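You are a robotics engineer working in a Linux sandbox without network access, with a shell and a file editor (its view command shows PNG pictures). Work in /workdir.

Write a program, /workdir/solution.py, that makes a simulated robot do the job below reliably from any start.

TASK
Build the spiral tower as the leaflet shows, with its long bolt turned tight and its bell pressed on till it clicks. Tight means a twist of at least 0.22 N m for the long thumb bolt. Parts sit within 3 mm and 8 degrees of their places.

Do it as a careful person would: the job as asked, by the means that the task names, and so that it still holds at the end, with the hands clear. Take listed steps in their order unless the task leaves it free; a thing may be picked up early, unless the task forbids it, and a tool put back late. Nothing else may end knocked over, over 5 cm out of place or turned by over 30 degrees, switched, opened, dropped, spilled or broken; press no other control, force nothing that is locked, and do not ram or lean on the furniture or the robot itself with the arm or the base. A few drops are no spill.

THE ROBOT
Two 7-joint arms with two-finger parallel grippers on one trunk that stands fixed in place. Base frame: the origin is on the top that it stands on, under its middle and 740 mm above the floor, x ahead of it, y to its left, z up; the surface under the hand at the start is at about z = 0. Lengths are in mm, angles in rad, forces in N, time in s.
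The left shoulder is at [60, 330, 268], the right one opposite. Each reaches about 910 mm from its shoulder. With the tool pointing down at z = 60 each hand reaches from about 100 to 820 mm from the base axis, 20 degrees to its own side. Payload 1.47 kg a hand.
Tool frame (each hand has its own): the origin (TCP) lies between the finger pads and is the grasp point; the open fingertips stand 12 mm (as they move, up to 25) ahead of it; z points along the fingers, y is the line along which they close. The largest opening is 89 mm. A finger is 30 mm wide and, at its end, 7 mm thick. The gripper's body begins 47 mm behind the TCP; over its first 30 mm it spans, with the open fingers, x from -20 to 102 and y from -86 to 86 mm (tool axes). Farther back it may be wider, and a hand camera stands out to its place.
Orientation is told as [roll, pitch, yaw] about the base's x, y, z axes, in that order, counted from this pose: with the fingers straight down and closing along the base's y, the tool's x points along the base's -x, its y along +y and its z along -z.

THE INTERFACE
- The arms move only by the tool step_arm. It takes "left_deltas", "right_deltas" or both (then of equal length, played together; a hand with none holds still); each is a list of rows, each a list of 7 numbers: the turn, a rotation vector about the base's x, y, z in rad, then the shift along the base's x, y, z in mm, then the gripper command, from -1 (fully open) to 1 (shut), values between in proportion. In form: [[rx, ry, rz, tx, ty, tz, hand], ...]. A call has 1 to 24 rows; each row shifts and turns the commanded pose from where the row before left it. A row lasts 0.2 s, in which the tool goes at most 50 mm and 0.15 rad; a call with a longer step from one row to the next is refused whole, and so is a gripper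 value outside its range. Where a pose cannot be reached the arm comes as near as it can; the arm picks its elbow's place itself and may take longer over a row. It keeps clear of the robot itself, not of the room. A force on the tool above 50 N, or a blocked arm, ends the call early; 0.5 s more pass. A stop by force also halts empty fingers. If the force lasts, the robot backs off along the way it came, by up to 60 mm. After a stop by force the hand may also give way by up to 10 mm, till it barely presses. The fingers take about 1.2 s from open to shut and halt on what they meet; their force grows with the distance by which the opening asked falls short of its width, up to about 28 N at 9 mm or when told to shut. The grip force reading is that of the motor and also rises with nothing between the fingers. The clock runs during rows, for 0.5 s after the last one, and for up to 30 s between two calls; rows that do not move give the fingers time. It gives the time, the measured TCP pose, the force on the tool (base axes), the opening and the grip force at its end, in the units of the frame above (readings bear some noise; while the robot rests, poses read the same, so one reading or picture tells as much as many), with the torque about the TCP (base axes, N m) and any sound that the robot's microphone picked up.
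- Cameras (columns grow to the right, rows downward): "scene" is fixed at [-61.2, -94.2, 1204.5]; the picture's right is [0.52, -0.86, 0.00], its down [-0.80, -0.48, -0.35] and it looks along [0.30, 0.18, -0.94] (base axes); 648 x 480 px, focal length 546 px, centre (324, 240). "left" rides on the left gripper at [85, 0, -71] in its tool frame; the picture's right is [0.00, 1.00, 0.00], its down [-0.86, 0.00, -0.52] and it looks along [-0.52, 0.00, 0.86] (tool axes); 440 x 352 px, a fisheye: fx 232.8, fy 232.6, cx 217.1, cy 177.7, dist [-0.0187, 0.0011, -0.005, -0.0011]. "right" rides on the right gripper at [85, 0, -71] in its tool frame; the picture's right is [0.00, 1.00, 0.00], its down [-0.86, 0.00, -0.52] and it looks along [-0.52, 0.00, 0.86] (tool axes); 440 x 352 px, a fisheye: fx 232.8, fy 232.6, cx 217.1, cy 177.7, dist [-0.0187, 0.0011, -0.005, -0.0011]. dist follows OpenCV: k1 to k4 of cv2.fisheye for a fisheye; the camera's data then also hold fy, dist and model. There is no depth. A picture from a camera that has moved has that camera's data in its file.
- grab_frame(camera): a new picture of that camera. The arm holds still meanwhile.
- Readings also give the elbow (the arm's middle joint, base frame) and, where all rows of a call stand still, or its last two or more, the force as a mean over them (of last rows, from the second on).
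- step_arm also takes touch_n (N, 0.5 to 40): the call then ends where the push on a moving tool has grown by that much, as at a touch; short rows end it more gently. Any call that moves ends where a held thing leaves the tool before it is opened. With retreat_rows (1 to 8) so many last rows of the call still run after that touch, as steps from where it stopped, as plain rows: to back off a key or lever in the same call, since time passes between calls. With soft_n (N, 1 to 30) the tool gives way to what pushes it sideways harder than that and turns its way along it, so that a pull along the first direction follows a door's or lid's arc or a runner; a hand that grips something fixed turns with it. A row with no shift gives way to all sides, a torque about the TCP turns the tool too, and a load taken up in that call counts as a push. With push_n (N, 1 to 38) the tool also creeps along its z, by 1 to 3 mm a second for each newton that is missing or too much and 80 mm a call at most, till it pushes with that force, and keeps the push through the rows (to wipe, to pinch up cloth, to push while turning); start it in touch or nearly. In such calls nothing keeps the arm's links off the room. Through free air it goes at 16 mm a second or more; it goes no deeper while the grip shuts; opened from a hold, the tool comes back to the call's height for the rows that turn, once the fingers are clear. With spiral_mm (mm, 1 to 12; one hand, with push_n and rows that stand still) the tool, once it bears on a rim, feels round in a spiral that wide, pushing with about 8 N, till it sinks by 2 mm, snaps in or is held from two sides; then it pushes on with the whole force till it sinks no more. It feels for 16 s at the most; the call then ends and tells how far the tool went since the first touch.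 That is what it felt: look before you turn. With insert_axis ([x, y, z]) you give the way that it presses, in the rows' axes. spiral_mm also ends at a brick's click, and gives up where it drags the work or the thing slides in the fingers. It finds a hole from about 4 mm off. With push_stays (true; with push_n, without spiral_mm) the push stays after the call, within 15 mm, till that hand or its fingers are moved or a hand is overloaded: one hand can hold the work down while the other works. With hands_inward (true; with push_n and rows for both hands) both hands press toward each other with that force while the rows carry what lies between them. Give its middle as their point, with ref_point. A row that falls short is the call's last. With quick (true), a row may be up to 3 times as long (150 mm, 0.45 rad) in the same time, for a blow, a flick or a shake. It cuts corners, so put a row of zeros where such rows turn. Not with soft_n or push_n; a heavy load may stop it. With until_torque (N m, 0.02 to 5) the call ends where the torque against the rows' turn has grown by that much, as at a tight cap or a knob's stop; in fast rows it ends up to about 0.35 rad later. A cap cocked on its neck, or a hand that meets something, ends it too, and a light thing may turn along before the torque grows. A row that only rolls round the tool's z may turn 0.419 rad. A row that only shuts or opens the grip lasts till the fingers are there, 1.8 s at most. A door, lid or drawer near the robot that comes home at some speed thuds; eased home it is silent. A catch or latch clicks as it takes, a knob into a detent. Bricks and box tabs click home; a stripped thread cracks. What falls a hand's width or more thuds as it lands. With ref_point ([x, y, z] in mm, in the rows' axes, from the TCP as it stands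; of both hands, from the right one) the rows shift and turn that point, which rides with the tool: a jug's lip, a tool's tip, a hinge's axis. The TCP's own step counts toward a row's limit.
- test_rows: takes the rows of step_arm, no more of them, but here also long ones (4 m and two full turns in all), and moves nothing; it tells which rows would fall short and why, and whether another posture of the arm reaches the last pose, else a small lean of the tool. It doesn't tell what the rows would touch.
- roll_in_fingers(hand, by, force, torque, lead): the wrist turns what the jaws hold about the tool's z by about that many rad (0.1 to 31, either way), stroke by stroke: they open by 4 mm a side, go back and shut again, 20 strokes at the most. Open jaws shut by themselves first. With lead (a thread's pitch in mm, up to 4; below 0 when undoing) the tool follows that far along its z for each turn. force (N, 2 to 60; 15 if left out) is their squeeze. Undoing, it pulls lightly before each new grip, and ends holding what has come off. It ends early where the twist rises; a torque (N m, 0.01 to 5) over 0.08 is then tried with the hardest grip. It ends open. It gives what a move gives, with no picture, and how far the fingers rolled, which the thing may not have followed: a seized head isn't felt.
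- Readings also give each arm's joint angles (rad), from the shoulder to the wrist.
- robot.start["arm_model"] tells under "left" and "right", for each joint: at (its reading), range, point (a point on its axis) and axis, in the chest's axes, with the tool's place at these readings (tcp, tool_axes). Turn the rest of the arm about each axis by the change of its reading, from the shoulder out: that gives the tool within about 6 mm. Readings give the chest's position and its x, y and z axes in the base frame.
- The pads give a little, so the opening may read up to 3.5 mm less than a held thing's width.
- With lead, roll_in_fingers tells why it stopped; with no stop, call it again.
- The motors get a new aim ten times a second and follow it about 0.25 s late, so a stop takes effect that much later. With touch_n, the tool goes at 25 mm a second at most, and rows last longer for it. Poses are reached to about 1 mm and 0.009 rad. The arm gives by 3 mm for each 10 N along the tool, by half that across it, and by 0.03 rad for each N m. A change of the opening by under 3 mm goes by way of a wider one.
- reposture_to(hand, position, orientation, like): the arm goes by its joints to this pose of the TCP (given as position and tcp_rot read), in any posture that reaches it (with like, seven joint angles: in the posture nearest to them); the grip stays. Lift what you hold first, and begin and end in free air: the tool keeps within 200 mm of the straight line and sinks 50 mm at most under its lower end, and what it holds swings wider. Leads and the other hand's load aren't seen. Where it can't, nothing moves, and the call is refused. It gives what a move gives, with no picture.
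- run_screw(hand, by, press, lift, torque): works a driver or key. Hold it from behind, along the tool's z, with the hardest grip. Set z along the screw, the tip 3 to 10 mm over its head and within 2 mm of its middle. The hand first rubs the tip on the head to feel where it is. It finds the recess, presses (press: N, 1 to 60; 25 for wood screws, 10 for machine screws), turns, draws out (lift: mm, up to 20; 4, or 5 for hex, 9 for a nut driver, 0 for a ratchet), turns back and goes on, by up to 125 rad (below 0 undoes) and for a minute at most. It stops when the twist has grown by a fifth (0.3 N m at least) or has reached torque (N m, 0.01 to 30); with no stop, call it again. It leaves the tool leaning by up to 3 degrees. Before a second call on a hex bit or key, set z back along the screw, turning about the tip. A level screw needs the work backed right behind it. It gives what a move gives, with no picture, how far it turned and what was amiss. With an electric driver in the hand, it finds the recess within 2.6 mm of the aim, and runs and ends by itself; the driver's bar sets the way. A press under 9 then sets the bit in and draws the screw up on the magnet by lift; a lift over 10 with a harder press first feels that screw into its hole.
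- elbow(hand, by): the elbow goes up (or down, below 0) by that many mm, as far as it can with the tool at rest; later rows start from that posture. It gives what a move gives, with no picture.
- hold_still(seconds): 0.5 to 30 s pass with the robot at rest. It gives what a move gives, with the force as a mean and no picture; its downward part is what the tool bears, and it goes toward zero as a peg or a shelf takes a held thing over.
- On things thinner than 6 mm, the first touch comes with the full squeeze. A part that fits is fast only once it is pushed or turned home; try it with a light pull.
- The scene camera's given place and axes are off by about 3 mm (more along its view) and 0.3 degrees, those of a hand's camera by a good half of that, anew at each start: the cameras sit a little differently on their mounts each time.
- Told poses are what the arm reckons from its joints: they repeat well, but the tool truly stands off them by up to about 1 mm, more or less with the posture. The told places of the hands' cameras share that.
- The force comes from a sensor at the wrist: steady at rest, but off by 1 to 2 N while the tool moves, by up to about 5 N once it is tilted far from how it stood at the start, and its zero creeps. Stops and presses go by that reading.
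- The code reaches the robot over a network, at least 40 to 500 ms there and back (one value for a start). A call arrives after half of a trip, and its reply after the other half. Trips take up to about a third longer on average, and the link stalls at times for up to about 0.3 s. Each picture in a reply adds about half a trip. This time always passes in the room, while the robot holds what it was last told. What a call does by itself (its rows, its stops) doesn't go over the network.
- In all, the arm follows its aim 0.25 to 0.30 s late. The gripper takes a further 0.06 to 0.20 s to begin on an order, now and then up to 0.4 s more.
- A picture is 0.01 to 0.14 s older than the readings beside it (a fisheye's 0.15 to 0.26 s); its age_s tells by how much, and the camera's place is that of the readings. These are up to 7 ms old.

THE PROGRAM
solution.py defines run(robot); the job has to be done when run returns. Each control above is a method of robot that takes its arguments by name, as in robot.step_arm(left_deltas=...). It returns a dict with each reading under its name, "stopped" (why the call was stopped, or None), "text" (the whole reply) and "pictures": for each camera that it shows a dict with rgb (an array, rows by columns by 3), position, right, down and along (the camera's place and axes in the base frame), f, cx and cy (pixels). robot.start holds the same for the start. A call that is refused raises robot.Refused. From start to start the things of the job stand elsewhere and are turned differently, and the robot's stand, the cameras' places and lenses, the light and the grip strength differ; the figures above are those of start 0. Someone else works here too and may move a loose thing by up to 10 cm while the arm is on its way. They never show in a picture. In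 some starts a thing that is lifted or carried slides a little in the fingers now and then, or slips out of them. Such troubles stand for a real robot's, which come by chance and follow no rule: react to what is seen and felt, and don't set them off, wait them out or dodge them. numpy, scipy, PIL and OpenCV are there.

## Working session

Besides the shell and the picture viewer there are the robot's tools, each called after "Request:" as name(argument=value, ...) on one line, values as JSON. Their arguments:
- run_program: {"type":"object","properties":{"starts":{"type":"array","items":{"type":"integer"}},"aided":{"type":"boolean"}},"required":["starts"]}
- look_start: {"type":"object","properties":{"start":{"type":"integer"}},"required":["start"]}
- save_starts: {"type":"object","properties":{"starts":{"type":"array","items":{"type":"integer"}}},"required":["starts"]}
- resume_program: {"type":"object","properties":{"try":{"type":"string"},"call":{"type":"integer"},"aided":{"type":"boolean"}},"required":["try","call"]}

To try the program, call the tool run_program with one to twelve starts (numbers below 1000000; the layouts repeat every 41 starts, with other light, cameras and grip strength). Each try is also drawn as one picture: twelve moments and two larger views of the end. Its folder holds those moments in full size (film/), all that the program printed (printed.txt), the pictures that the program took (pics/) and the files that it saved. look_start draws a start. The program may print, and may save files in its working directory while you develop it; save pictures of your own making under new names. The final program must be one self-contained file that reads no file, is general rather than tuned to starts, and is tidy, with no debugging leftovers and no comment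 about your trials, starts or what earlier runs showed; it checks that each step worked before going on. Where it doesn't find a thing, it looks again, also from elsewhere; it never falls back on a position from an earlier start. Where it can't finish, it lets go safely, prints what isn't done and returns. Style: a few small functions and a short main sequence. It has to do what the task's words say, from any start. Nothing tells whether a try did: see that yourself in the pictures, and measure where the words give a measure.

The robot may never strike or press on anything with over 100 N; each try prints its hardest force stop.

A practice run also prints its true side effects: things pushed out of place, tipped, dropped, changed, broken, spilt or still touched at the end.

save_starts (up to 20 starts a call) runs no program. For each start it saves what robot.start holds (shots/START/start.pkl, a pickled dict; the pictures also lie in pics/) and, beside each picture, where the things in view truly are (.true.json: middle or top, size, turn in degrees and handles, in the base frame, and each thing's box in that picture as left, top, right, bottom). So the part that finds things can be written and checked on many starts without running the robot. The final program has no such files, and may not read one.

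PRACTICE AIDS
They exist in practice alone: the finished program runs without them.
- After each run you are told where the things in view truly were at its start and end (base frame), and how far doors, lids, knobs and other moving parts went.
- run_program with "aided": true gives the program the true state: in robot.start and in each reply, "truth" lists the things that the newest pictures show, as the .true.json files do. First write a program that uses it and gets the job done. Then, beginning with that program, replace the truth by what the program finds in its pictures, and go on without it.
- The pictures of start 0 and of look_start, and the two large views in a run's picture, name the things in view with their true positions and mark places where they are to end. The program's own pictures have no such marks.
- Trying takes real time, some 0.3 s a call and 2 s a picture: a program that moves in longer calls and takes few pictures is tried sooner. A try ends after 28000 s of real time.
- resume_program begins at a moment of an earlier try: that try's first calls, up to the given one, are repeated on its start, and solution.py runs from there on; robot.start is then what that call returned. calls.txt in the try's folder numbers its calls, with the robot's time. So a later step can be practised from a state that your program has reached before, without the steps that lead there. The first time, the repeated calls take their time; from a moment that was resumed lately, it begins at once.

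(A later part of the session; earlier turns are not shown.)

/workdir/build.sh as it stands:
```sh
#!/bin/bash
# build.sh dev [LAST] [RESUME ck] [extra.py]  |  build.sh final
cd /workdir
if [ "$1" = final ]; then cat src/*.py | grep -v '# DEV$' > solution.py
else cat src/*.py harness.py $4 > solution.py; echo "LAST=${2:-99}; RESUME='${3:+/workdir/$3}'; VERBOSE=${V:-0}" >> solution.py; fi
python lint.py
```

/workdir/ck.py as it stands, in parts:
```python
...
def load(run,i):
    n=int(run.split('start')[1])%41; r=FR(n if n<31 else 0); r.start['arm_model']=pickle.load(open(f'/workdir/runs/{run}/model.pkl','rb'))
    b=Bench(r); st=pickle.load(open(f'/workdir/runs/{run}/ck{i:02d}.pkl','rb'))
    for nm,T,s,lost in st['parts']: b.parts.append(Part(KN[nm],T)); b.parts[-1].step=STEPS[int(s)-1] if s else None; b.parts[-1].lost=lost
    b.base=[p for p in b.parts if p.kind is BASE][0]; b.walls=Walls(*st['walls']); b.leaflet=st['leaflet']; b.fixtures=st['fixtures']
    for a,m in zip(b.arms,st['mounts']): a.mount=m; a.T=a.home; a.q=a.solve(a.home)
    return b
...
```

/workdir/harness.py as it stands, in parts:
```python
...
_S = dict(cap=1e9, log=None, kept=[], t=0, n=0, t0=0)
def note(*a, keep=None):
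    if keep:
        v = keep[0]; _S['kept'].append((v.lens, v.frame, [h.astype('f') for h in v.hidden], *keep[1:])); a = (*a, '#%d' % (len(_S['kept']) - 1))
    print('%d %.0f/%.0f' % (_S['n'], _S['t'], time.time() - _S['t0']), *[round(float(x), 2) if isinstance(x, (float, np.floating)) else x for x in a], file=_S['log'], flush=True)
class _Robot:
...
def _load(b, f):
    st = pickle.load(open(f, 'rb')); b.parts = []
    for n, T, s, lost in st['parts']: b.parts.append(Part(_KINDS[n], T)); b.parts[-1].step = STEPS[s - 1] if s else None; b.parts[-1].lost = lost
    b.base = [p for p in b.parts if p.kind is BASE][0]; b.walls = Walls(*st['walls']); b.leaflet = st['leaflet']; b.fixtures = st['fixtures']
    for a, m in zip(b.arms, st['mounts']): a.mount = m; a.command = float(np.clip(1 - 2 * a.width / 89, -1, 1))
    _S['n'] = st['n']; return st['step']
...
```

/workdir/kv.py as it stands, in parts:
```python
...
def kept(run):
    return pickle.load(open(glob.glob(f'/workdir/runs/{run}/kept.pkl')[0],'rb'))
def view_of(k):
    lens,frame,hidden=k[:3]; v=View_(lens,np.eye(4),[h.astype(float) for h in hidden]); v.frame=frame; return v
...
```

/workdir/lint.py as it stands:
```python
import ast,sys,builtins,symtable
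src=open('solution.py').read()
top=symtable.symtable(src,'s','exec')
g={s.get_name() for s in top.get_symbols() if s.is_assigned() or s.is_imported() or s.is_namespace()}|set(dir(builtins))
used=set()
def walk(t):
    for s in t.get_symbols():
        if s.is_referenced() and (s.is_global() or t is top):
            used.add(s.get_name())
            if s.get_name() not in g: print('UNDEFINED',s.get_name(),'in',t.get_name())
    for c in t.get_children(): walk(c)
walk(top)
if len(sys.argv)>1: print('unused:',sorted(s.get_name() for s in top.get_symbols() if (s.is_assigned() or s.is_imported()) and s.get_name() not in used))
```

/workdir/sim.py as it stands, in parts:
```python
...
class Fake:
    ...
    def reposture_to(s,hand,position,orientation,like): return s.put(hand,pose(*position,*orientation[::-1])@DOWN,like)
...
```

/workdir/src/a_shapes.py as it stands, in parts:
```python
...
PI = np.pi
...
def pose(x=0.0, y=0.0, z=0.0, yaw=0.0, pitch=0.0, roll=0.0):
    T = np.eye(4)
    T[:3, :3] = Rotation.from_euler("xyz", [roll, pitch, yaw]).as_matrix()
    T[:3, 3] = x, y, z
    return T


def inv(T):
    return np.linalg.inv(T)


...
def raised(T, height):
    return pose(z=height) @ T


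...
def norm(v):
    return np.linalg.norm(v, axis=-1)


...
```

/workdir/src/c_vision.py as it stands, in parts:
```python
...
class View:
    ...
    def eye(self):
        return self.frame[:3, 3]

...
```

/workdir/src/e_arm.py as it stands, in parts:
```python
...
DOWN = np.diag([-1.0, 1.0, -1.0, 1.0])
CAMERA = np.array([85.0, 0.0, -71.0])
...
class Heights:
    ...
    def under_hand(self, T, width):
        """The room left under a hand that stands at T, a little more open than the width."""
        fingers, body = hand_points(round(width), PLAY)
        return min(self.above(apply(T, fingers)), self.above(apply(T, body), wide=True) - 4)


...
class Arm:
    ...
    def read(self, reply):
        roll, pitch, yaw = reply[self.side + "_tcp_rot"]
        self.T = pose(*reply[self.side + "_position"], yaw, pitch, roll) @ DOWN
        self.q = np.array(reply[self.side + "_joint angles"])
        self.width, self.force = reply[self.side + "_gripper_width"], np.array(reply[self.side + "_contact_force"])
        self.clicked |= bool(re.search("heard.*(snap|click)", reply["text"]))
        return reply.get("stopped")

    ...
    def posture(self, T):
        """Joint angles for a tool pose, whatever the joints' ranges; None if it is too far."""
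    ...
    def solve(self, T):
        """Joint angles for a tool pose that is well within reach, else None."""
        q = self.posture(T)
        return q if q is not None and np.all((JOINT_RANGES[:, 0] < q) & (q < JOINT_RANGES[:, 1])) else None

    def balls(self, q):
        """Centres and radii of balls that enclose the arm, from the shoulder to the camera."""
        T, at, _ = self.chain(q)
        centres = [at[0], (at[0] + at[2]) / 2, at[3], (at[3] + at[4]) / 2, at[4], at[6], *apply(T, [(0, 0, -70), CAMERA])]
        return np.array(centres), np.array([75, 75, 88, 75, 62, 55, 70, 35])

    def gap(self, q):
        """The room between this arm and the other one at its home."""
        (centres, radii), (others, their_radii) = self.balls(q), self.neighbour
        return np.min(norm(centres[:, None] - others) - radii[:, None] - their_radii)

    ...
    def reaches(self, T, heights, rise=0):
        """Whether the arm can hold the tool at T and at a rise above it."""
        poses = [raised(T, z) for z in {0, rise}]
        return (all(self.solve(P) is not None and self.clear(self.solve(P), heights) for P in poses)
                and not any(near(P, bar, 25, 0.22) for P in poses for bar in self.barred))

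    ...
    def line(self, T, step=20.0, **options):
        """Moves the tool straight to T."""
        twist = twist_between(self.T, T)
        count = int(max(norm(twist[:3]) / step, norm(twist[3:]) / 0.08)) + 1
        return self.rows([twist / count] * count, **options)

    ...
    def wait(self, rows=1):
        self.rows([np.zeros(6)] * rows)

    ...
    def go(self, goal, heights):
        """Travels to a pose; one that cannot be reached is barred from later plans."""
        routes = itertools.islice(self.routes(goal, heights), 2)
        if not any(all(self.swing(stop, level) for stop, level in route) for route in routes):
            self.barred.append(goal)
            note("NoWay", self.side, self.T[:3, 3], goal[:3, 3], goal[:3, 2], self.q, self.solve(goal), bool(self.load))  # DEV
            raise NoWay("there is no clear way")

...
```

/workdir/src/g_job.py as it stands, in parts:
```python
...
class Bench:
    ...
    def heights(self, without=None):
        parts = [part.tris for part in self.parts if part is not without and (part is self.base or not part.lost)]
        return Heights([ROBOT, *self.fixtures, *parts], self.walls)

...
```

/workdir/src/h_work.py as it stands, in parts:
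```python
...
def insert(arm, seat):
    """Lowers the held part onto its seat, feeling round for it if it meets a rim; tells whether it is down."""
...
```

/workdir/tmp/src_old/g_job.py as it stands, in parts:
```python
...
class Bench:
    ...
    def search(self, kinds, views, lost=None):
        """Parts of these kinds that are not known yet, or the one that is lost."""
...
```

```bash
cd /workdir; cat tmp/t3.py; echo ------; cat exam.py; echo ------; cat sub.py; echo -----; cat fall.py; echo -----; cat sim.py; echo ----; cat ck.py dev.py
```

```text
import sys; sys.path.insert(0,'/workdir')
from exam import *
D=sum((pickle.load(open(f'/workdir/tmp/flip{c}.pkl','rb')) for c in 'ab'),[]); KK={}
def shading(view,shape,T):
    tris,normals=apply(T,shape.tris),shape.normals@T[:3,:3].T
    order=np.argsort(-norm(tris.mean(1)-view.eye)); order=order[np.linalg.det(tris[order]-view.eye)<0]
    face=fill(np.zeros(view.rgb.shape[:2],np.float32),view.project(tris[order])[...,::-1],(order+1).tolist()).astype(int)
    inside=cv2.erode((face>0).astype(np.uint8),square(3))>0
    N=cv2.GaussianBlur(np.c_[normals,normals[:,2]**2][face-1].astype(np.float32)*(face>0)[...,None],(0,0),0.9)
    X=np.c_[N[inside],np.ones(inside.sum())]; y=view.tone.mean(2)[inside]
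    return 1-np.var(y-X@np.linalg.lstsq(X,y,rcond=None)[0])/np.var(y)
def strict(view,shape,T):
    p,s,g,w=view.equations(shape,T,2); return w.mean()
ims=[]
for run,ids,name,H in D:
    K=KK.setdefault(run,None) or kept(run); KK[run]=K; views=[view_of(K[i]) for i in ids]; sh=GREEN.shape
    f=lambda fn:[np.mean([fn(v,sh,T) for v in views]) for T in H]
    m,s,st=f(match),f(shading),f(strict)
    print(run[-7:],ids[0],name[0],'z',np.array([T[2,2] for T in H]),'m',np.array(m),'shade',np.array(s),'strict',np.array(st),'UP' if s[0]>s[1] else 'DOWN')
    im=crop(views[0],[(sh,H[0])],n=165)[0]; cv2.putText(im,f'{run[-2:]}:{ids[0]} '+('UP' if s[0]>s[1] else 'DOWN'),(3,12),0,.45,(0,0,255)); ims.append(im)
cv2.imwrite('/workdir/tmp/k.png',vlib.grid(ims,8))
------
"""offline: all examine groups of some runs"""
from kv import *
import re
def groups(run):
    K=kept(run); G={}
    for l in open(f'/workdir/runs/{run}/log.txt'):
        w=l.split()
        if len(w)>3 and w[2]=='examine': G.setdefault((w[0],w[1]),[]).append(int(l.split('#')[1]))
    return [(run,ids,KN[K[ids[0]][3]],K[ids[0]][4],[view_of(K[i]) for i in ids]) for ids in G.values()]
def flipx(kind,T):
    m=Part(kind,np.eye(4)).middle; return T@pose(*m)@pose(roll=PI)@pose(*-m)
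if __name__=='__main__':
  for run in sys.argv[1:]:
    for run,ids,kind,T,views in groups(run):
        if kind.shape is not GREEN.shape: continue
        out=[]
        for S in (T,flipx(kind,T)):
            B=best_fit(views,kind.shape,[S,raised(S,3),raised(S,-3)],lambda T:True)
            out.append(f'up{B[2,2]:5.2f} low{apply(B,kind.shape.corners)[:,2].min():5.1f} ev{evidence(views,kind.shape,B):5.0f} m'+str(np.array([match(v,kind.shape,B) for v in views])))
        print(run[-7:],ids[0],f'was up{T[2,2]:5.2f} ev{evidence(views,kind.shape,T):5.0f} |',' | '.join(out),flush=True)
------
def sub(f,*pairs):
    f='/workdir/'+f; s=open(f).read()
    for a,b in pairs:
        assert a in s,(f,a); s=s.replace(a,b)
    open(f,'w').write(s)
def between(f,a,b,new):
    f='/workdir/'+f; s=open(f).read(); i=s.index(a); j=s.index(b,i) if b else len(s); open(f,'w').write(s[:i]+new+s[j:])
-----
"""offline: can the planner set right every kind from every resting pose?"""
from ck import *
import time
rng=np.random.default_rng(int(sys.argv[1]) if len(sys.argv)>1 else 0)
def settle(kind,T):
    # crude toppling: nearest resting pose
    if kind in (GREEN,WHITE,CUP,BRACKET,COLLAR) and T[2,2]>0.35: r=resting_poses(kind)[0]
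    else:
        d=T[2,:3]; 
        if kind.turns!=1: d=np.array([norm(d[:2]),0,d[2]])
        r=max(resting_poses(kind),key=lambda r:r[2,:3]@d)
    return pose(*Part(kind,T).middle[:2],0,rng.uniform(-PI,PI))@r
for run in sys.argv[2:] or ['019_start7']:
  for si in (0,1,2,3,10,11,12,13,14,15):
    step=STEPS[si]; kind=step.kind
    b=load(run,min(si+(si>12),7 if run=='019_start7' else 99))
    part=[p for p in b.parts if p.kind is kind and not p.step][0]
    for ri,r in enumerate(resting_poses(kind)):
        if ri==0 or kind in(COLLAR,) or (kind in (POST,BOLT) and ri>1): continue
        h=b.heights(without=part); part.T=pose(rng.uniform(200,500),rng.uniform(-400,400),0,rng.uniform(-PI,PI))@r
        P=[pl for pl in itertools.islice(free_places(part,pose(yaw=rng.uniform(-PI,PI))@r,h),300)]; part.T=P[rng.integers(len(P))]
        out=[]; t0=time.time(); at=part.middle[:2].round()
        for k in range(5):
            m=next_move(part,b.base.T@step.place,b.arms,b.heights(),h)
            if m is None: out.append('NONE'); break
            a,c=(np.degrees(np.arccos(-T[2,2].clip(-1,1)))*np.sign(T[2,0]) for T in (part.T@m.hold,m.goal@m.hold))
            out.append(f'[{m.arm.side[0]} w{m.width:.0f} {a:.0f}>{c:.0f} '+('seat' if m.seats else f'tilt{np.degrees(np.arccos(m.goal[2,2].clip(-1,1))):.0f} z{apply(m.goal,kind.shape.corners)[:,2].min():.0f}')+']')
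            if m.seats: break
            part.T=m.goal if any(r[2,:3]@m.goal[2,:3]>.995 for r in resting_poses(kind)) else raised(settle(kind,m.goal),h.floor(m.goal[:3,3]))
        print(kind.name,ri,at,f'{time.time()-t0:.0f}s',*out,flush=True)
-----
"""offline planner test: a kinematic robot with perfect sight. sim.py [starts]"""
from dev import *
import dev, kv, traceback
G=dev.__dict__; LOG=[]
def nt(*a,keep=None): LOG.append(a)
G['note']=nt
class Fake:
    class Refused(Exception): pass
    def __init__(s,n):
        s.start=pickle.load(open(f'/workdir/shots/{n}/start.pkl','rb')); s.st=dict(s.start); s.calls=0
        s.arms={k:Arm(s,k) for k in ('left','right')}; s.held={}
    def put(s,side,T,q=None):
        a=s.arms[side]; a.T=T; q=a.solve(T) if q is None else q
        if q is not None: a.q=np.array(q)
        s.st[side+'_position']=T[:3,3].copy(); s.st[side+'_tcp_rot']=Rotation.from_matrix((T@DOWN)[:3,:3]).as_euler('xyz'); s.st[side+'_joint angles']=a.q; s.calls+=1
        return dict(s.st)
    def step_arm(s,left_deltas=None,right_deltas=None,**k):
        side='left' if left_deltas else 'right'; T=s.arms[side].T
        for r in left_deltas or right_deltas: T=nudged(T,np.r_[r[3:6],r[:3]])
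        s.st[side+'_gripper_width']=max((1-r[6])*44.5,s.held.get(side,0)); return s.put(side,T)
    def reposture_to(s,hand,position,orientation,like): return s.put(hand,pose(*position,*orientation[::-1])@DOWN,like)
    def roll_in_fingers(s,hand,**k): return dict(s.st,stopped='torque asked')
KT={'spiral tower base':BASE,'foot drum':DRUM,'catch cup':CUP,'run-out chute':CHUTE,'funnel bracket':BRACKET,'brass collar':COLLAR,'ball funnel':FUNNEL,'bell post':POST,'long thumb bolt':BOLT,'brass bell':BELL}
def scene(b,n):
    ramps=[GREEN,WHITE]*4
    for t in TRUTH[n]:
        k=ramps.pop(0) if t['name']=='spiral ramp' and len(ramps)>1 else KT.get(t['name'])
        if k is None: continue
        R=pose(yaw=np.radians(t['yaw']))
        if k is BOLT: R=pose(yaw=np.radians(t['yaw']-90))@pose(pitch=np.radians(85))@pose(yaw=PI)
        mid=(k.shape.corners.min(0)+k.shape.corners.max(0))/2; T=pose(*t['centre'][:2])@R@pose(*-mid)
        T=raised(T,(4 if t['foot_top_z'][0]>2 or t['tilt'] else 0)-apply(T,k.shape.corners)[:,2].min())
        b.parts.append(Part(k,T))
    b.base=[p for p in b.parts if p.kind is BASE][0]; P=np.concatenate([p.tris.reshape(-1,3) for p in b.parts])
    right=border([Plan(View(b.robot.start['pictures']['right'],b.arms[1],[hand_tris(b.arms[1].T,89),ROBOT]))],1,-440,-1000); right=right or -470; y=b.base.middle[1]+20
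    near=P[abs(P[:,1]-y)<205]; x=np.clip(near[:,0].max()+5,480,540)
    for dy in (0,-20,20,-40,40,-60,60,-90,90):
        near=P[abs(P[:,1]-y-dy)<205]
        if near[:,0].max()<545: y+=dy; x=np.clip(near[:,0].max()+5,480,545); break
    b.walls=Walls(right,right+1245,max(P[:,0].max()+25,670)); b.fixtures=[apply(pose(x,y),LEAFLET)]
def test(n,ckp=None):
    r=Fake(n if not ckp else int(n.split('start')[1])%41); b=Bench(r); LOG.clear(); out=[]
    if ckp:
        import ck; o=ck.load(n,0); b.parts,b.base,b.walls,b.fixtures=o.parts,o.base,o.walls,o.fixtures
    else: scene(b,n)
    def pick_(bench,move,part):
        arm=move.arm; arm.move(part.T@move.hold); r.held[arm.side]=move.width; arm.grip(0); part.tried.append(move)
        arm.load,part.origin,part.held,part.width=part,part.T,inv(move.hold),arm.width
        tilt=np.degrees(np.arccos(-arm.T[2,2].clip(-1,1)))
        if not move.seats or (tilt>5 and part.kind is not BOLT): out.append(f'{"" if move.seats else "~"}{part.kind.name.split()[-1]}{move.width:.0f}/{tilt:.0f}')
    def release_(arm,real=G['_release']): r.held[arm.side]=0; real(arm)
    def insert_(arm,seat): arm.move(seat@inv(arm.load.held)); return True
    G.update(pick=pick_,release=release_,insert=insert_,sight_load=lambda b,a:(None,False),aim=lambda b,a,rec,place:b.base.T@place,is_seated=lambda *a:True)
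    b.locate=lambda a,p,s:1; b.look=lambda a:None; b.track_base=lambda v:None
    t0=time.time()
    for i,step in enumerate(STEPS):
        if not any(p.kind is step[0] and not p.step for p in b.parts): continue
        try:
            for a in b.arms: a.barred=[]
            G['fit'](b,step)
            if step[0] is BOLT: G['tighten'](b)
            if any(a.barred for a in b.arms): out.append('BARRED%d'%i); print([l for l in LOG if l[0]=='NoWay'][-1:])
        except Exception as e:
            p=[p for p in b.parts if p.kind is step[0] and not p.step]; p=min(p,key=lambda p:norm(p.middle-b.base.middle)) if p else b.base
            print([l for l in LOG if l[0]=='NoWay'][-1:]); out.append(f'FAIL {i} {step[0].name} {p.middle[:2].round()} {e!r}')
            if not isinstance(e,Trouble): traceback.print_exc()
            if p is not b.base: p.T,p.step,p.lost=b.base.T@step[2],step,False
            for a in b.arms: a.load=None; r.held[a.side]=0; a.read(r.put(a.side,a.home))
    print(n,f'{time.time()-t0:.0f}s',*out,flush=True); return b
G['_release']=G['release']
if __name__=='__main__':
    for n in sys.argv[1:] or map(str,range(31)): test(int(n)) if n.isdigit() else test(n,True)
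----
"""offline: bench from a checkpoint"""
from dev import *
import dev
KN={k.name:k for k in KINDS}
class FR:
    class Refused(Exception): pass
    def __init__(s,n): s.start=pickle.load(open(f'/workdir/shots/{n}/start.pkl','rb'))
def load(run,i):
    n=int(run.split('start')[1])%41; r=FR(n if n<31 else 0); r.start['arm_model']=pickle.load(open(f'/workdir/runs/{run}/model.pkl','rb'))
    b=Bench(r); st=pickle.load(open(f'/workdir/runs/{run}/ck{i:02d}.pkl','rb'))
    for nm,T,s,lost in st['parts']: b.parts.append(Part(KN[nm],T)); b.parts[-1].step=STEPS[int(s)-1] if s else None; b.parts[-1].lost=lost
    b.base=[p for p in b.parts if p.kind is BASE][0]; b.walls=Walls(*st['walls']); b.leaflet=st['leaflet']; b.fixtures=st['fixtures']
    for a,m in zip(b.arms,st['mounts']): a.mount=m; a.T=a.home; a.q=a.solve(a.home)
    return b
def show(b,c,half=150,f='tmp/h.png',extra=()):
    h=b.heights(); i,j=(np.array(c[:2])-MAP_CORNER).astype(int)
    im=h.near[i-half:i+half,j-half:j+half][::-1,::-1]; im=cv2.applyColorMap(np.clip(np.sqrt(im/200)*255,0,255).astype(np.uint8),cv2.COLORMAP_TURBO)
    s=600/(2*half); im=cv2.resize(im,(600,600),interpolation=cv2.INTER_NEAREST)
    for p in extra: cv2.circle(im,(int(300-(p[1]-c[1])*s),int(300-(p[0]-c[0])*s)),1,(255,255,255),-1)
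    cv2.imwrite('/workdir/'+f,im)
"""offline helpers: loads the sources and survey data"""
import pickle,glob,os,time,sys
for f in sorted(glob.glob('/workdir/src/*.py')): exec(compile(open(f).read(),f,'exec'))
import vlib
def note(*a,keep=None):
    if os.environ.get("DBG"): print(*a)
np.set_printoptions(precision=2,suppress=True,linewidth=170)
TRUTH=pickle.load(open('/workdir/truth.pkl','rb'))
def surveys():
    return {int(f.split('start')[1].split('/')[0]):[c for _,c,_,_ in pickle.load(open(f,'rb'))] for f in sorted(glob.glob('/workdir/runs/00[78]_*/survey.pkl'))}
NAMES={'base':'spiral tower base','chute':'run-out chute','green ramp':'spiral ramp','white ramp':'spiral ramp','thumb bolt':'long thumb bolt','funnel':'ball funnel','bell':'brass bell'}
def compare(parts,truth):
    out=[]
    for p in parts:
        ts=[t for t in truth if t['name']==NAMES.get(p.kind.name,p.kind.name)]
        if not ts: out.append(f'{p.kind.name[-6:]}({p.middle[0]:.0f},{p.middle[1]:.0f}) s{p.score:.2f}'); continue
        t=min(ts,key=lambda t:norm(p.middle[:2]-t['centre'][:2])); e=norm(p.middle[:2]-t['centre'][:2])
        a=np.degrees(abs(wrap(heading(p.T)-np.radians(t['yaw'])))) if p.kind.turns==1 else 0
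        if e>7 or a>7 or p.score<.3: out.append(f'{p.kind.name} e{e:.0f} a{a:.0f} s{p.score:.2f} t{t["tilt"]}')
    return out

import types
_View=View
def View_(c,M,hidden=()): return _View(c,types.SimpleNamespace(mount=M),hidden)
```

```bash
cd /workdir; cat tr seg2; grep -c . runs/020_start*/log.txt; grep -n -i "meet the other\|REFUSED" runs/020_start*/log.txt runs/019_start*/log.txt | cut -c1-260 | awk 'NR%3==1' | head -40
```

```text
#!/bin/bash
# tr RUN : troubles per start
for d in runs/$1*; do echo "-- ${d#runs/}"; awk '/=== step/{s=$5} /TROUBLE|REFUSED|refound|heard|left the tool|spiral/{ split($2,t,"/"); m=substr($0,index($0,$3),80); if(m!=last) print "  s" s, $1, t[1] "s", m; last=m}' $d/log.txt | grep -v -e '> .*left the tool' -e 'heard: snap' | sed 's/TROUBLE //' | head -${N:-12}; done
#!/bin/bash
./seg $1 $2 $3 | grep -v -e ' down None' -e ' gripped' -e ' in hand' -e ' locate ' -e REFUSED -e ' aim ' | awk '{ if ($3=="plan") { if (p) {sub(/^[^ ]* [^ ]* /,"",p)}; p=$0; next}; if (p) print p; p=""; print }' | sed -E "s/\[\('([^)]*)\), .*/[(\1)/; s/stopped in row.*too//" | cut -c1-130
runs/020_start10/log.txt:277
runs/020_start11/log.txt:301
runs/020_start2/log.txt:496
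runs/020_start4/log.txt:261
runs/020_start6/log.txt:119
runs/020_start9/log.txt:325
runs/020_start10/log.txt:48:120 231/332 REFUSED reposture_to it found no way there; nothing moved
runs/020_start10/log.txt:208:526 1100/1620 REFUSED reposture_to it found no way there; nothing moved
runs/020_start11/log.txt:217:560 1394/2073   > step_arm ['right hand out of reach, approached as far as the arm can: row 3 (row 3: the arm would meet the other arm; short by 10.0 mm and 0.0 rad)', 'head pan, tilt: [-0.016, 1.075]']
runs/020_start11/log.txt:223:600 1439/2112   > step_arm ['right hand out of reach, approached as far as the arm can: row 1 (row 1: the arm would meet the other arm; short by 20.0 mm and 0.0 rad)', 'head pan, tilt: [-0.016, 1.075]']
runs/020_start11/log.txt:226:612 1453/2124   > step_arm ['right hand out of reach, approached as far as the arm can: row 1 (row 1: the arm would meet the other arm; short by 15.0 mm and 0.0 rad)', 'head pan, tilt: [-0.016, 1.075]']
runs/020_start11/log.txt:235:836 1705/2353   > step_arm ['right hand out of reach, approached as far as the arm can: row 1 (row 1: the arm would meet the other arm; short by 22.0 mm and 0.0 rad)', 'head pan, tilt: [-0.016, 1.075]']
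runs/020_start11/log.txt:298:912 1791/2435   > step_arm ['right hand out of reach, approached as far as the arm can: row 1 (row 1: the arm would meet the other arm; short by 15.0 mm and 0.0 rad)', 'head pan, tilt: [-0.016, 1.075]']
runs/020_start11/log.txt:301:942 1824/2464   > step_arm ['right hand out of reach, approached as far as the arm can: row 1 (row 1: the arm would meet the other arm; short by 22.0 mm and 0.0 rad)', 'head pan, tilt: [-0.016, 1.075]']
runs/020_start2/log.txt:207:500 1056/1707 REFUSED reposture_to it found no way there; nothing moved
runs/020_start4/log.txt:128:362 704/1039 REFUSED reposture_to it found no way there; nothing moved
runs/020_start6/log.txt:43:131 329/525 REFUSED reposture_to it found no way there; nothing moved
runs/020_start6/log.txt:86:245 675/1077 REFUSED reposture_to it found no way there; nothing moved
runs/019_start3/log.txt:130:288 456/636 REFUSED reposture_to it found no way there; nothing moved
runs/019_start3/log.txt:135:290 460/640 REFUSED reposture_to it found no way there; nothing moved
runs/019_start3/log.txt:142:291 462/643 REFUSED reposture_to it found no way there; nothing moved
runs/019_start5/log.txt:16:54 124/190 REFUSED reposture_to it found no way there; nothing moved
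```

```bash
cd /workdir; sed -n 205,228p runs/020_start11/log.txt | cut -c1-250; echo; for s in 6 9 10 4; do echo "== $s"; grep -v 'head pan, tilt: \[[^]]*\]'"'"'\]$' runs/020_start$s/log.txt | tail -22 | cut -c1-200 | grep -v '^  \|orbit'; done; grep -h -o "row [0-9]*: [a-z ]*" runs/0{19,20}_*/log.txt | sed 's/row [0-9]*//' | sort | uniq -c
```

```text
525 1286/1917 white [('white r', 284, 294, 10, 57), ('white r', 283, 294, 14, 55), ('white r', 259, 282, 39, 8), ('white r', 262, 286, 39, 8)]
536 1306/1968 examine white ramp 14 0.68 967 [284.49 294.7   10.97] [-0.02 -0.1  -1.  ] #82
536 1306/1968 examine white ramp 14 0.67 983 [284.49 294.7   10.97] [-0.02 -0.1  -1.  ] #83
536 1306/1968 examine white ramp 14 0.63 1020 [284.49 294.7   10.97] [-0.02 -0.1  -1.  ] #84
536 1306/1982 plan right 8.0 False 36 [ 11.69   4.63 -15.99] [-0.85 -0.31  0.42] [367.74  93.19  62.03] 0.45
541 1346/2008 locate white ramp [0.7  0.68 0.69 0.66] [302.83 288.86  22.92] [0.8  0.11 0.74 0.   0.   0.02] #85
541 1346/2028 plan right 7.22 False 36 [ 11.68   4.55 -15.25] [-0.85 -0.31  0.42] [367.55  92.92  62.03] 0.45
548 1373/2047 down None [-0.16  0.35  0.39 -0.    0.   -0.  ] [ 0.6 -0.2 -0.4]
549 1374/2049 gripped 31.2
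551 1376/2052 locate white ramp [0.66 0.64 0.65 0.63] [299.17 287.76  22.92] [-3.66 -1.1   0.    0.    0.   -0.05] #86
556 1386/2064 in hand 31.2 0.54 [-0.12 -0.17  0.64 -0.    0.02  0.01] #87
558 1391/2069 lay None [ 0.42  0.17 -1.29  0.   -0.   -0.  ]
560 1394/2073   > step_arm ['right hand out of reach, approached as far as the arm can: row 3 (row 3: the arm would meet the other arm; short by 10.0 mm and 0.0 rad)', 'head pan, tilt: [-0.016, 1.075]']
561 1396/2074   > step_arm ['right hand out of reach, approached as far as the arm can: row 1 (row 1: the arm would meet the other arm; short by 10.0 mm and 0.0 rad)', 'head pan, tilt: [-0.016, 1.075]']
561 1396/2074 TROUBLE the hand fell short
562 1397/2075   > step_arm ['right hand out of reach, approached as far as the arm can: row 1 (row 1: the arm would meet the other arm; short by 15.0 mm and 0.0 rad)', 'head pan, tilt: [-0.016, 1.075]']
573 1409/2085 white []
585 1422/2097 white []
600 1439/2112   > step_arm ['right hand out of reach, approached as far as the arm can: row 1 (row 1: the arm would meet the other arm; short by 20.0 mm and 0.0 rad)', 'head pan, tilt: [-0.016, 1.075]']
602 1442/2114   > step_arm ['right hand out of reach, approached as far as the arm can: row 1 (row 1: the arm would meet the other arm; short by 15.0 mm and 0.0 rad)', 'head pan, tilt: [-0.016, 1.075]']
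610 1451/2122   > step_arm ['right hand out of reach, approached as far as the arm can: row 1 (row 1: the arm would meet the other arm; short by 22.0 mm and 0.0 rad)', 'head pan, tilt: [-0.016, 1.075]']
612 1453/2124   > step_arm ['right hand out of reach, approached as far as the arm can: row 1 (row 1: the arm would meet the other arm; short by 15.0 mm and 0.0 rad)', 'head pan, tilt: [-0.016, 1.075]']
641 1485/2152 white []
713 1566/2226 white []

== 6
RuntimeError: step took too long

251 688/1098 === step 99 end
253 691/1103 REFUSED reposture_to it found no way there; nothing moved
256 701/1118   > step_arm ['heard: thud']
== 9
745 1383/2100 examine brass collar 10 0.7 143 [ 244.23 -231.27    7.43] [-0.02 -0.07  1.  ] #125
745 1383/2100 examine brass collar 10 0.65 145 [ 244.23 -231.27    7.43] [-0.02 -0.07  1.  ] #126
745 1383/2100 examine brass collar 10 0.74 144 [ 244.23 -231.27    7.43] [-0.02 -0.07  1.  ] #127
745 1383/2100 TROUBLE no grip suits the brass collar
745 1383/2100 Traceback (most recent call last):
<run_path>.Trouble: no grip suits the brass collar

745 1383/2100 === step 99 end
== 10
RuntimeError: step took too long

617 1366/2019 === step 99 end
== 4
RuntimeError: step took too long

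627 1376/2058 === step 99 end
     18 : the arm would meet the other arm
      2 : the arm would meet the robot
```

```bash
cd /workdir; cat kv.py | head -40; grep -n "" runs/020_start11/calls.txt | sed -n 555,563p | cut -c1-400; cat > tmp/t4.py <<'E'
import sys; sys.path.insert(0,'/workdir')
from kv import *
import ck
K=kept('020_start11'); v=view_of(K[87]); b=ck.load('020_start11',99); a=b.arms[1]
told=np.eye(4); told[:3,:3]=np.column_stack([v.lens[k] for k in ('right','down','along')]); told[:3,3]=v.lens['position']
C=np.eye(4); C[:3,:3]=np.column_stack([(0,1,0),(-.857,0,-.515),(-.515,0,.857)]); C[:3,3]=CAMERA
T=told@inv(C); print(repr(T.round(4))); q=a.solve(T); print(q, a.gap(q)); print(a.balls(q)[0], a.neighbour[0])
E
OMP_NUM_THREADS=1 python tmp/t4.py
```

```text
"""kv.py RUN i j k ... [half=60] [raw] -> tmp/k.png"""
from dev import *
KN={k.name:k for k in KINDS}
def kept(run):
    return pickle.load(open(glob.glob(f'/workdir/runs/{run}/kept.pkl')[0],'rb'))
def view_of(k):
    lens,frame,hidden=k[:3]; v=View_(lens,np.eye(4),[h.astype(float) for h in hidden]); v.frame=frame; return v
def crop(v,shapes,half=None,n=380,ctr=None):
    pts=np.concatenate([v.project(apply(T,s.corners)) for s,T in shapes[:1]])
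    c=(pts.min(0)+pts.max(0))/2 if ctr is None else v.project(np.array(ctr,float)); h=half or max(np.ptp(pts,axis=0).max()*.62,25)
    sc=n/2/h; M=np.array([[sc,0,n/2-sc*c[0]],[0,sc,n/2-sc*c[1]]])
    im=vlib.gam(cv2.warpAffine(np.ascontiguousarray(v.lens['rgb'][...,::-1]),M,(n,n),flags=cv2.INTER_CUBIC),.75); ov=im.copy()
    for s,T in shapes:
        for p in v.project(apply(T,s.points[v.edges(s,T)])): cv2.circle(ov,tuple(int(x) for x in M@[*p,1]),1,(255,0,255),-1)
    return im,ov
import json
CAMF=np.eye(4); CAMF[:3,:3]=np.array([[0,1,0],[-.857,0,-.515],[-.515,0,.857]]).T; CAMF[:3,3]=CAMERA
def pic(f,w=89,M=np.eye(4)):
    c={k:(np.array(v) if isinstance(v,list) else v) for k,v in json.load(open(f[:-4]+'.json')).items()}; c['rgb']=cv2.imread(f)[...,::-1].copy()
    v=View_(c,M); v.hidden=[hand_tris(v.told@inv(CAMF),w),ROBOT]; return v
def pics(run): return [f for f in sorted(glob.glob(f'/workdir/runs/{run}/pics/*.png')) if not f.split('/')[-1].startswith('000')]
if __name__=='__main__':
    K=kept(sys.argv[1]); half=[float(a[5:]) for a in sys.argv if a.startswith('half=')]; ims=[]
    for i in [int(a) for a in sys.argv[2:] if a.isdigit()]:
        v=view_of(K[i]); im,ov=crop(v,[(KN[K[i][3]].shape,K[i][4])],half[0] if half else None)
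        cv2.putText(ov,str(i),(5,15),0,.5,(0,255,255)); ims+=[ov] if 'ov' in sys.argv else [im] if 'raw' in sys.argv else [im,ov]
    cv2.imwrite('/workdir/tmp/k.png',vlib.grid(ims,min(4,len(ims))))
555:555 1385.9 s step_arm
556:556 1386.3 s grab_frame
557:557 1389.3 s step_arm
558:558 1391.4 s step_arm
559:559 1392.9 s step_arm
560:560 1394.4 s step_arm
561:561 1395.5 s step_arm
562:562 1396.7 s step_arm
563:563 1397.8 s step_arm
array([[ -0.58,   0.35,   0.73, 349.43],
       [  0.18,   0.94,  -0.3 , 102.63],
       [ -0.79,  -0.05,  -0.61, 122.09],
       [  0.  ,   0.  ,   0.  ,   1.  ]])
[ 1.31  0.43  0.    1.97 -1.01  1.19 -0.87] 112.5344559666361
[[  60.   -330.    268.1 ]
 [  75.53 -270.93  401.27]
 [ 103.19 -165.71  512.58]
 [ 139.94  -25.75  413.16]
 [ 176.7   114.21  313.73]
 [ 239.5   147.97  213.2 ]
 [ 298.06  123.79  164.69]
 [ 247.74  139.17   97.93]] [[ 60.   330.   268.1 ]
 [ -0.19 329.97 401.67]
 [-12.43 329.93 556.81]
 [115.76 329.99 676.75]
 [243.95 330.05 796.7 ]
 [319.99 330.06 699.76]
 [319.97 330.   619.96]
 [404.97 330.   620.96]]
```

```bash
cd /workdir; cat > tmp/x1.py <<'E'

def run(robot):
    _S['log'] = open('log.txt', 'w'); _S['t0'] = time.time()
    b = Bench(_Robot(robot)); _load(b, '/workdir/runs/020_start11/ck00.pkl'); a = b.arms[1]
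    T = np.array([[-0.58,0.35,0.73,349.43],[0.18,0.94,-0.3,102.63],[-0.79,-0.05,-0.61,122.09],[0,0,0,1]]); T[:3,:3]=Rotation.from_matrix(T[:3,:3]).as_matrix()
    def probe(tag):
        note(tag, a.T[:3,3], a.q, a.gap(a.q), a.solve(a.T))
        for name, d in dict(up=(0,0,1), down=(0,0,-1), out=(0,-1,0), fwd=(1,0,0), back=-a.T[:3,2]).items():
            r = robot.test_rows(right_deltas=[[0,0,0,*map(float,np.multiply(d,15)),0]]*6)
            note(name, r['text'][:300].replace('\n',' | '))
    b.go(a, raised(T, 20)); probe('A')
    note(a.line(raised(T,-45), 8)); probe('B')
    note(a.line(raised(T,20))); probe('C')
    note(a.line(raised(T,-45), 8)); a.wait(10); note(a.line(raised(T,20))); probe('D')
    above = raised(T, 40)
    try:
        a.read(robot.reposture_to(hand='right', position=above[:3, 3].tolist(), like=a.solve(above).tolist(), orientation=Rotation.from_matrix((above @ DOWN)[:3, :3]).as_euler("xyz").tolist()))
    except robot.Refused as e: note('ref', e)
    probe('E')
    note({k: v for k, v in robot.hold_still(seconds=0.5).items() if 'joint' in k or 'elbow' in k or 'position' in k})
E
./build.sh dev 99 "" tmp/x1.py
```

```text
(no output)
```

Request:
run_program(starts=[11], aided=true)

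```text
start 11: the program ran to its end; ended at 31 s after 34 calls; force stops 0; side effects: none; picture: runs/021_start11/film.png
truly, at the start (base frame, mm): spiral tower base middle [220.0, -5.0, 14.0], turned -29.0 degrees; foot drum middle [354.0, -377.0, 19.0], turned 178.0 degrees; catch cup middle [257.0, -346.0, 12.0], turned 28.0 degrees; run-out chute middle [580.0, -461.0, 17.0], turned -34.0 degrees; spiral ramp middle [269.0, 228.0, 15.0], turned 2.0 degrees; spiral ramp middle [383.0, 462.0, 13.0], turned 151.0 degrees; spiral ramp middle [365.0, -237.0, 15.0], turned 3.0 degrees; spiral ramp middle [463.0, 230.0, 15.0], turned -2.0 degrees; spiral ramp middle [540.0, 409.0, 14.0], turned 7.0 degrees; spiral ramp middle [269.0, 371.0, 15.0], turned 0.0 degrees; spiral ramp middle [366.0, 230.0, 15.0], turned -3.0 degrees; funnel bracket middle [603.0, -272.0, 11.0], turned -165.0 degrees; brass collar middle [280.0, -257.0, 8.0], turned 32.0 degrees; ball funnel middle [436.0, -78.0, 16.0], turned -113.0 degrees; bell post middle [181.0, -188.0, 22.0], turned -104.0 degrees; long thumb bolt middle [448.0, -282.0, 13.0], turned 37.0 degrees
truly, at the end (base frame, mm): spiral tower base middle [220.0, -5.0, 14.0], turned -29.0 degrees; foot drum middle [354.0, -377.0, 19.0], turned 178.0 degrees; catch cup middle [257.0, -346.0, 12.0], turned 28.0 degrees; run-out chute middle [580.0, -461.0, 17.0], turned -34.0 degrees; spiral ramp middle [269.0, 228.0, 15.0], turned 2.0 degrees; spiral ramp middle [383.0, 462.0, 13.0], turned 151.0 degrees; spiral ramp middle [365.0, -237.0, 15.0], turned 3.0 degrees; spiral ramp middle [463.0, 230.0, 15.0], turned -2.0 degrees; spiral ramp middle [540.0, 409.0, 14.0], turned 7.0 degrees; spiral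 ramp middle [269.0, 371.0, 15.0], turned 0.0 degrees; spiral ramp middle [366.0, 230.0, 15.0], turned -3.0 degrees; funnel bracket middle [603.0, -272.0, 11.0], turned -165.0 degrees; brass collar middle [280.0, -257.0, 8.0], turned 32.0 degrees; ball funnel middle [436.0, -78.0, 16.0], turned -113.0 degrees; bell post middle [181.0, -188.0, 22.0], turned -104.0 degrees; long thumb bolt middle [448.0, -282.0, 13.0], turned 37.0 degrees
```

```bash
cd /workdir; cut -c1-330 runs/021_start11/log.txt
```

```text
52 4/3   > reposture_to ['head pan, tilt: [-0.016, 1.075]']
53 9/8 A [349.7 103.3 142.4] [ 1.29  0.4   0.03  1.96 -1.    1.23 -0.91] 115.69 [ 1.32  0.4   0.    1.96 -0.99  1.22 -0.91]
53 9/9 up every row is in reach
53 9/9 down every row is in reach
53 9/10 out every row is in reach
53 9/10 fwd every row is in reach
53 9/10 back right hand would fall short: row 5, 6 (row 5: the arm would meet the other arm; short by 15.0 mm and 0.0 rad; no clear posture reaches the last pose from here; it does with the tool turned by [-0.052, 0.209, -0.157] rad about the base axes)
54 13/13 None
54 13/13 B [349.7 101.9  76.6] [ 1.28  0.52  0.03  1.97 -1.06  1.14 -0.78] 109.45 [ 1.3   0.52  0.    1.96 -1.05  1.13 -0.79]
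54 13/13 up every row is in reach
54 13/13 down every row is in reach
54 13/14 out every row is in reach
54 13/14 fwd every row is in reach
54 13/15 back right hand would fall short: row 4, 5, 6 (row 4: the arm would meet the other arm; short by 15.0 mm and 0.0 rad; no clear posture reaches the last pose from here; it does with the tool turned by [-0.052, 0.209, -0.157] rad about the base axes)
55 16/16 None
55 16/16 C [348.7 102.2 141.8] [ 1.27  0.39  0.05  1.97 -1.01  1.22 -0.9 ] 118.5 [ 1.32  0.39  0.    1.97 -1.    1.2  -0.91]
55 16/17 up every row is in reach
55 16/17 down every row is in reach
55 16/17 out every row is in reach
55 16/18 fwd every row is in reach
55 16/18 back right hand would fall short: row 5, 6 (row 5: the arm would meet the other arm; short by 15.0 mm and 0.0 rad; no clear posture reaches the last pose from here; it does with the tool turned by [-0.035, 0.209, -0.157] rad about the base axes)
56 21/21 None
58 25/24 None
58 25/24 D [349.4 102.8 141.7] [ 1.26  0.39  0.07  1.96 -1.01  1.23 -0.9 ] 116.92 [ 1.32  0.39  0.    1.96 -1.    1.21 -0.91]
58 25/25 up every row is in reach
58 25/25 down every row is in reach
58 25/26 out every row is in reach
58 25/26 fwd every row is in reach
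58 25/27 back right hand would fall short: row 5, 6 (row 5: the arm would meet the other arm; short by 15.0 mm and 0.0 rad; no clear posture reaches the last pose from here; it does with the tool turned by [-0.035, 0.209, -0.157] rad about the base axes)
58 25/28 E [349.6 102.7 162.1] [ 1.25  0.36  0.07  1.96 -1.    1.25 -0.93] 122.78 [ 1.32  0.36  0.    1.95 -0.98  1.24 -0.94]
58 25/28 up every row is in reach
58 25/29 down every row is in reach
58 25/29 out every row is in reach
58 25/29 fwd every row is in reach
58 25/30 back right hand would fall short: row 6 (row 6: the arm would meet the other arm; short by 14.0 mm and 0.0 rad; no clear posture reaches the last pose from here; it does with the tool turned by [-0.052, 0.209, -0.157] rad about the base axes)
58 25/31 {'left_position': [320.1, 330.1, 549.8], 'left_joint angles': [0.01, -0.426, -0.009, 1.466, 0.0, 2.098, 0.0], 'left_elbow': [-13.0, 331.0, 557.0], 'right_position': [349.5, 102.8, 162.1], 'right_joint angles': [1.257, 0.356, 0.072, 1.953, -1.0, 1.253, -0.932], 'right_elbow': [103.0, -184.9, 524.1], 'chest position': [0.
```

```bash
cd /workdir; cat > tmp/x1.py <<'E'

def run(robot):
    _S['log'] = open('log.txt', 'w'); _S['t0'] = time.time()
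    b = Bench(_Robot(robot)); _load(b, '/workdir/runs/020_start11/ck00.pkl'); rng = np.random.default_rng(1); out = []
    for a in b.arms[::-1]:
      n = 0
      while n < 22:
        lean = rng.choice([0, 0.5, 0.9, 1.1]); s = -a.outward
        T = pose(rng.uniform(250, 400), s * rng.uniform(0, 250), rng.uniform(110, 200), rng.uniform(-PI, PI)) @ pose(pitch=lean * rng.choice([-1, 1])) @ DOWN
        h = b.heights()
        if not a.reaches(T, h) or a.gap(a.solve(T)) < 60 or h.under_hand(T, 89) < 30: continue
        try: b.go(a, T)
        except Trouble as e: note('no', e); continue
        n += 1
        for k in range(4):
            d = np.array([60, s * 330, 0]) - T[:3, 3] + 247 * T[:3, 2]; d[2] = 0; d /= norm(d); d += rng.normal(size=3) * .4; d[2] = min(d[2], .3); d /= norm(d)
            r = robot.test_rows(**{a.side + '_deltas': [[0, 0, 0, *map(float, d * 10), 0]] * 24})['text']
            m = re.search(r'row (\d+): ([a-z ]*)', r)
            if m:
                P = pose(*(d * 10 * (int(m[1]) - .5))) @ a.T; q = a.posture(P)
                if q is None: continue
                (c, ra), (o, rb) = a.balls(q), a.neighbour; G = norm(c[:, None] - o) - ra[:, None] - rb
                i, j = np.unravel_index(G.argmin(), G.shape)
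                note(a.side, m[2][-16:], 'lean', lean, P[:3, 3].round(), 'gap', round(G.min()), (int(i), int(j)), c[i].round(), 'q', q[3:], 'pole', round((norm(c[:, :2]) - ra).min()))
                out.append((a.side, m[2], P, q))
    pickle.dump(out, open('bounds.pkl', 'wb'))
E
./build.sh dev 99 "" tmp/x1.py
```

```text
(no output)
```

Request:
run_program(starts=[11], aided=true)

```text
start 11: the program ran to its end; ended at 215 s after 222 calls; force stops 0; side effects: none; picture: runs/022_start11/film.png
truly, at the start (base frame, mm): spiral tower base middle [220.0, -5.0, 14.0], turned -29.0 degrees; foot drum middle [354.0, -377.0, 19.0], turned 178.0 degrees; catch cup middle [257.0, -346.0, 12.0], turned 28.0 degrees; run-out chute middle [580.0, -461.0, 17.0], turned -34.0 degrees; spiral ramp middle [269.0, 228.0, 15.0], turned 2.0 degrees; spiral ramp middle [383.0, 462.0, 13.0], turned 151.0 degrees; spiral ramp middle [365.0, -237.0, 15.0], turned 3.0 degrees; spiral ramp middle [463.0, 230.0, 15.0], turned -2.0 degrees; spiral ramp middle [540.0, 409.0, 14.0], turned 7.0 degrees; spiral ramp middle [269.0, 371.0, 15.0], turned 0.0 degrees; spiral ramp middle [366.0, 230.0, 15.0], turned -3.0 degrees; funnel bracket middle [603.0, -272.0, 11.0], turned -165.0 degrees; brass collar middle [280.0, -257.0, 8.0], turned 32.0 degrees; ball funnel middle [436.0, -78.0, 16.0], turned -113.0 degrees; bell post middle [181.0, -188.0, 22.0], turned -104.0 degrees; long thumb bolt middle [448.0, -282.0, 13.0], turned 37.0 degrees
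truly, at the end (base frame, mm): spiral tower base middle [220.0, -5.0, 14.0], turned -29.0 degrees; foot drum middle [354.0, -377.0, 19.0], turned 178.0 degrees; catch cup middle [257.0, -346.0, 12.0], turned 28.0 degrees; run-out chute middle [580.0, -461.0, 17.0], turned -34.0 degrees; spiral ramp middle [269.0, 228.0, 15.0], turned 2.0 degrees; spiral ramp middle [383.0, 462.0, 13.0], turned 151.0 degrees; spiral ramp middle [365.0, -237.0, 15.0], turned 3.0 degrees; spiral ramp middle [463.0, 230.0, 15.0], turned -2.0 degrees; spiral ramp middle [540.0, 409.0, 14.0], turned 7.0 degrees; spiral ramp middle [269.0, 371.0, 15.0], turned 0.0 degrees; spiral ramp middle [366.0, 230.0, 15.0], turned -3.0 degrees; funnel bracket middle [603.0, -272.0, 11.0], turned -165.0 degrees; brass collar middle [280.0, -257.0, 8.0], turned 32.0 degrees; ball funnel middle [436.0, -78.0, 16.0], turned -113.0 degrees; bell post middle [181.0, -188.0, 22.0], turned -104.0 degrees; long thumb bolt middle [448.0, -282.0, 13.0], turned 37.0 degrees
```

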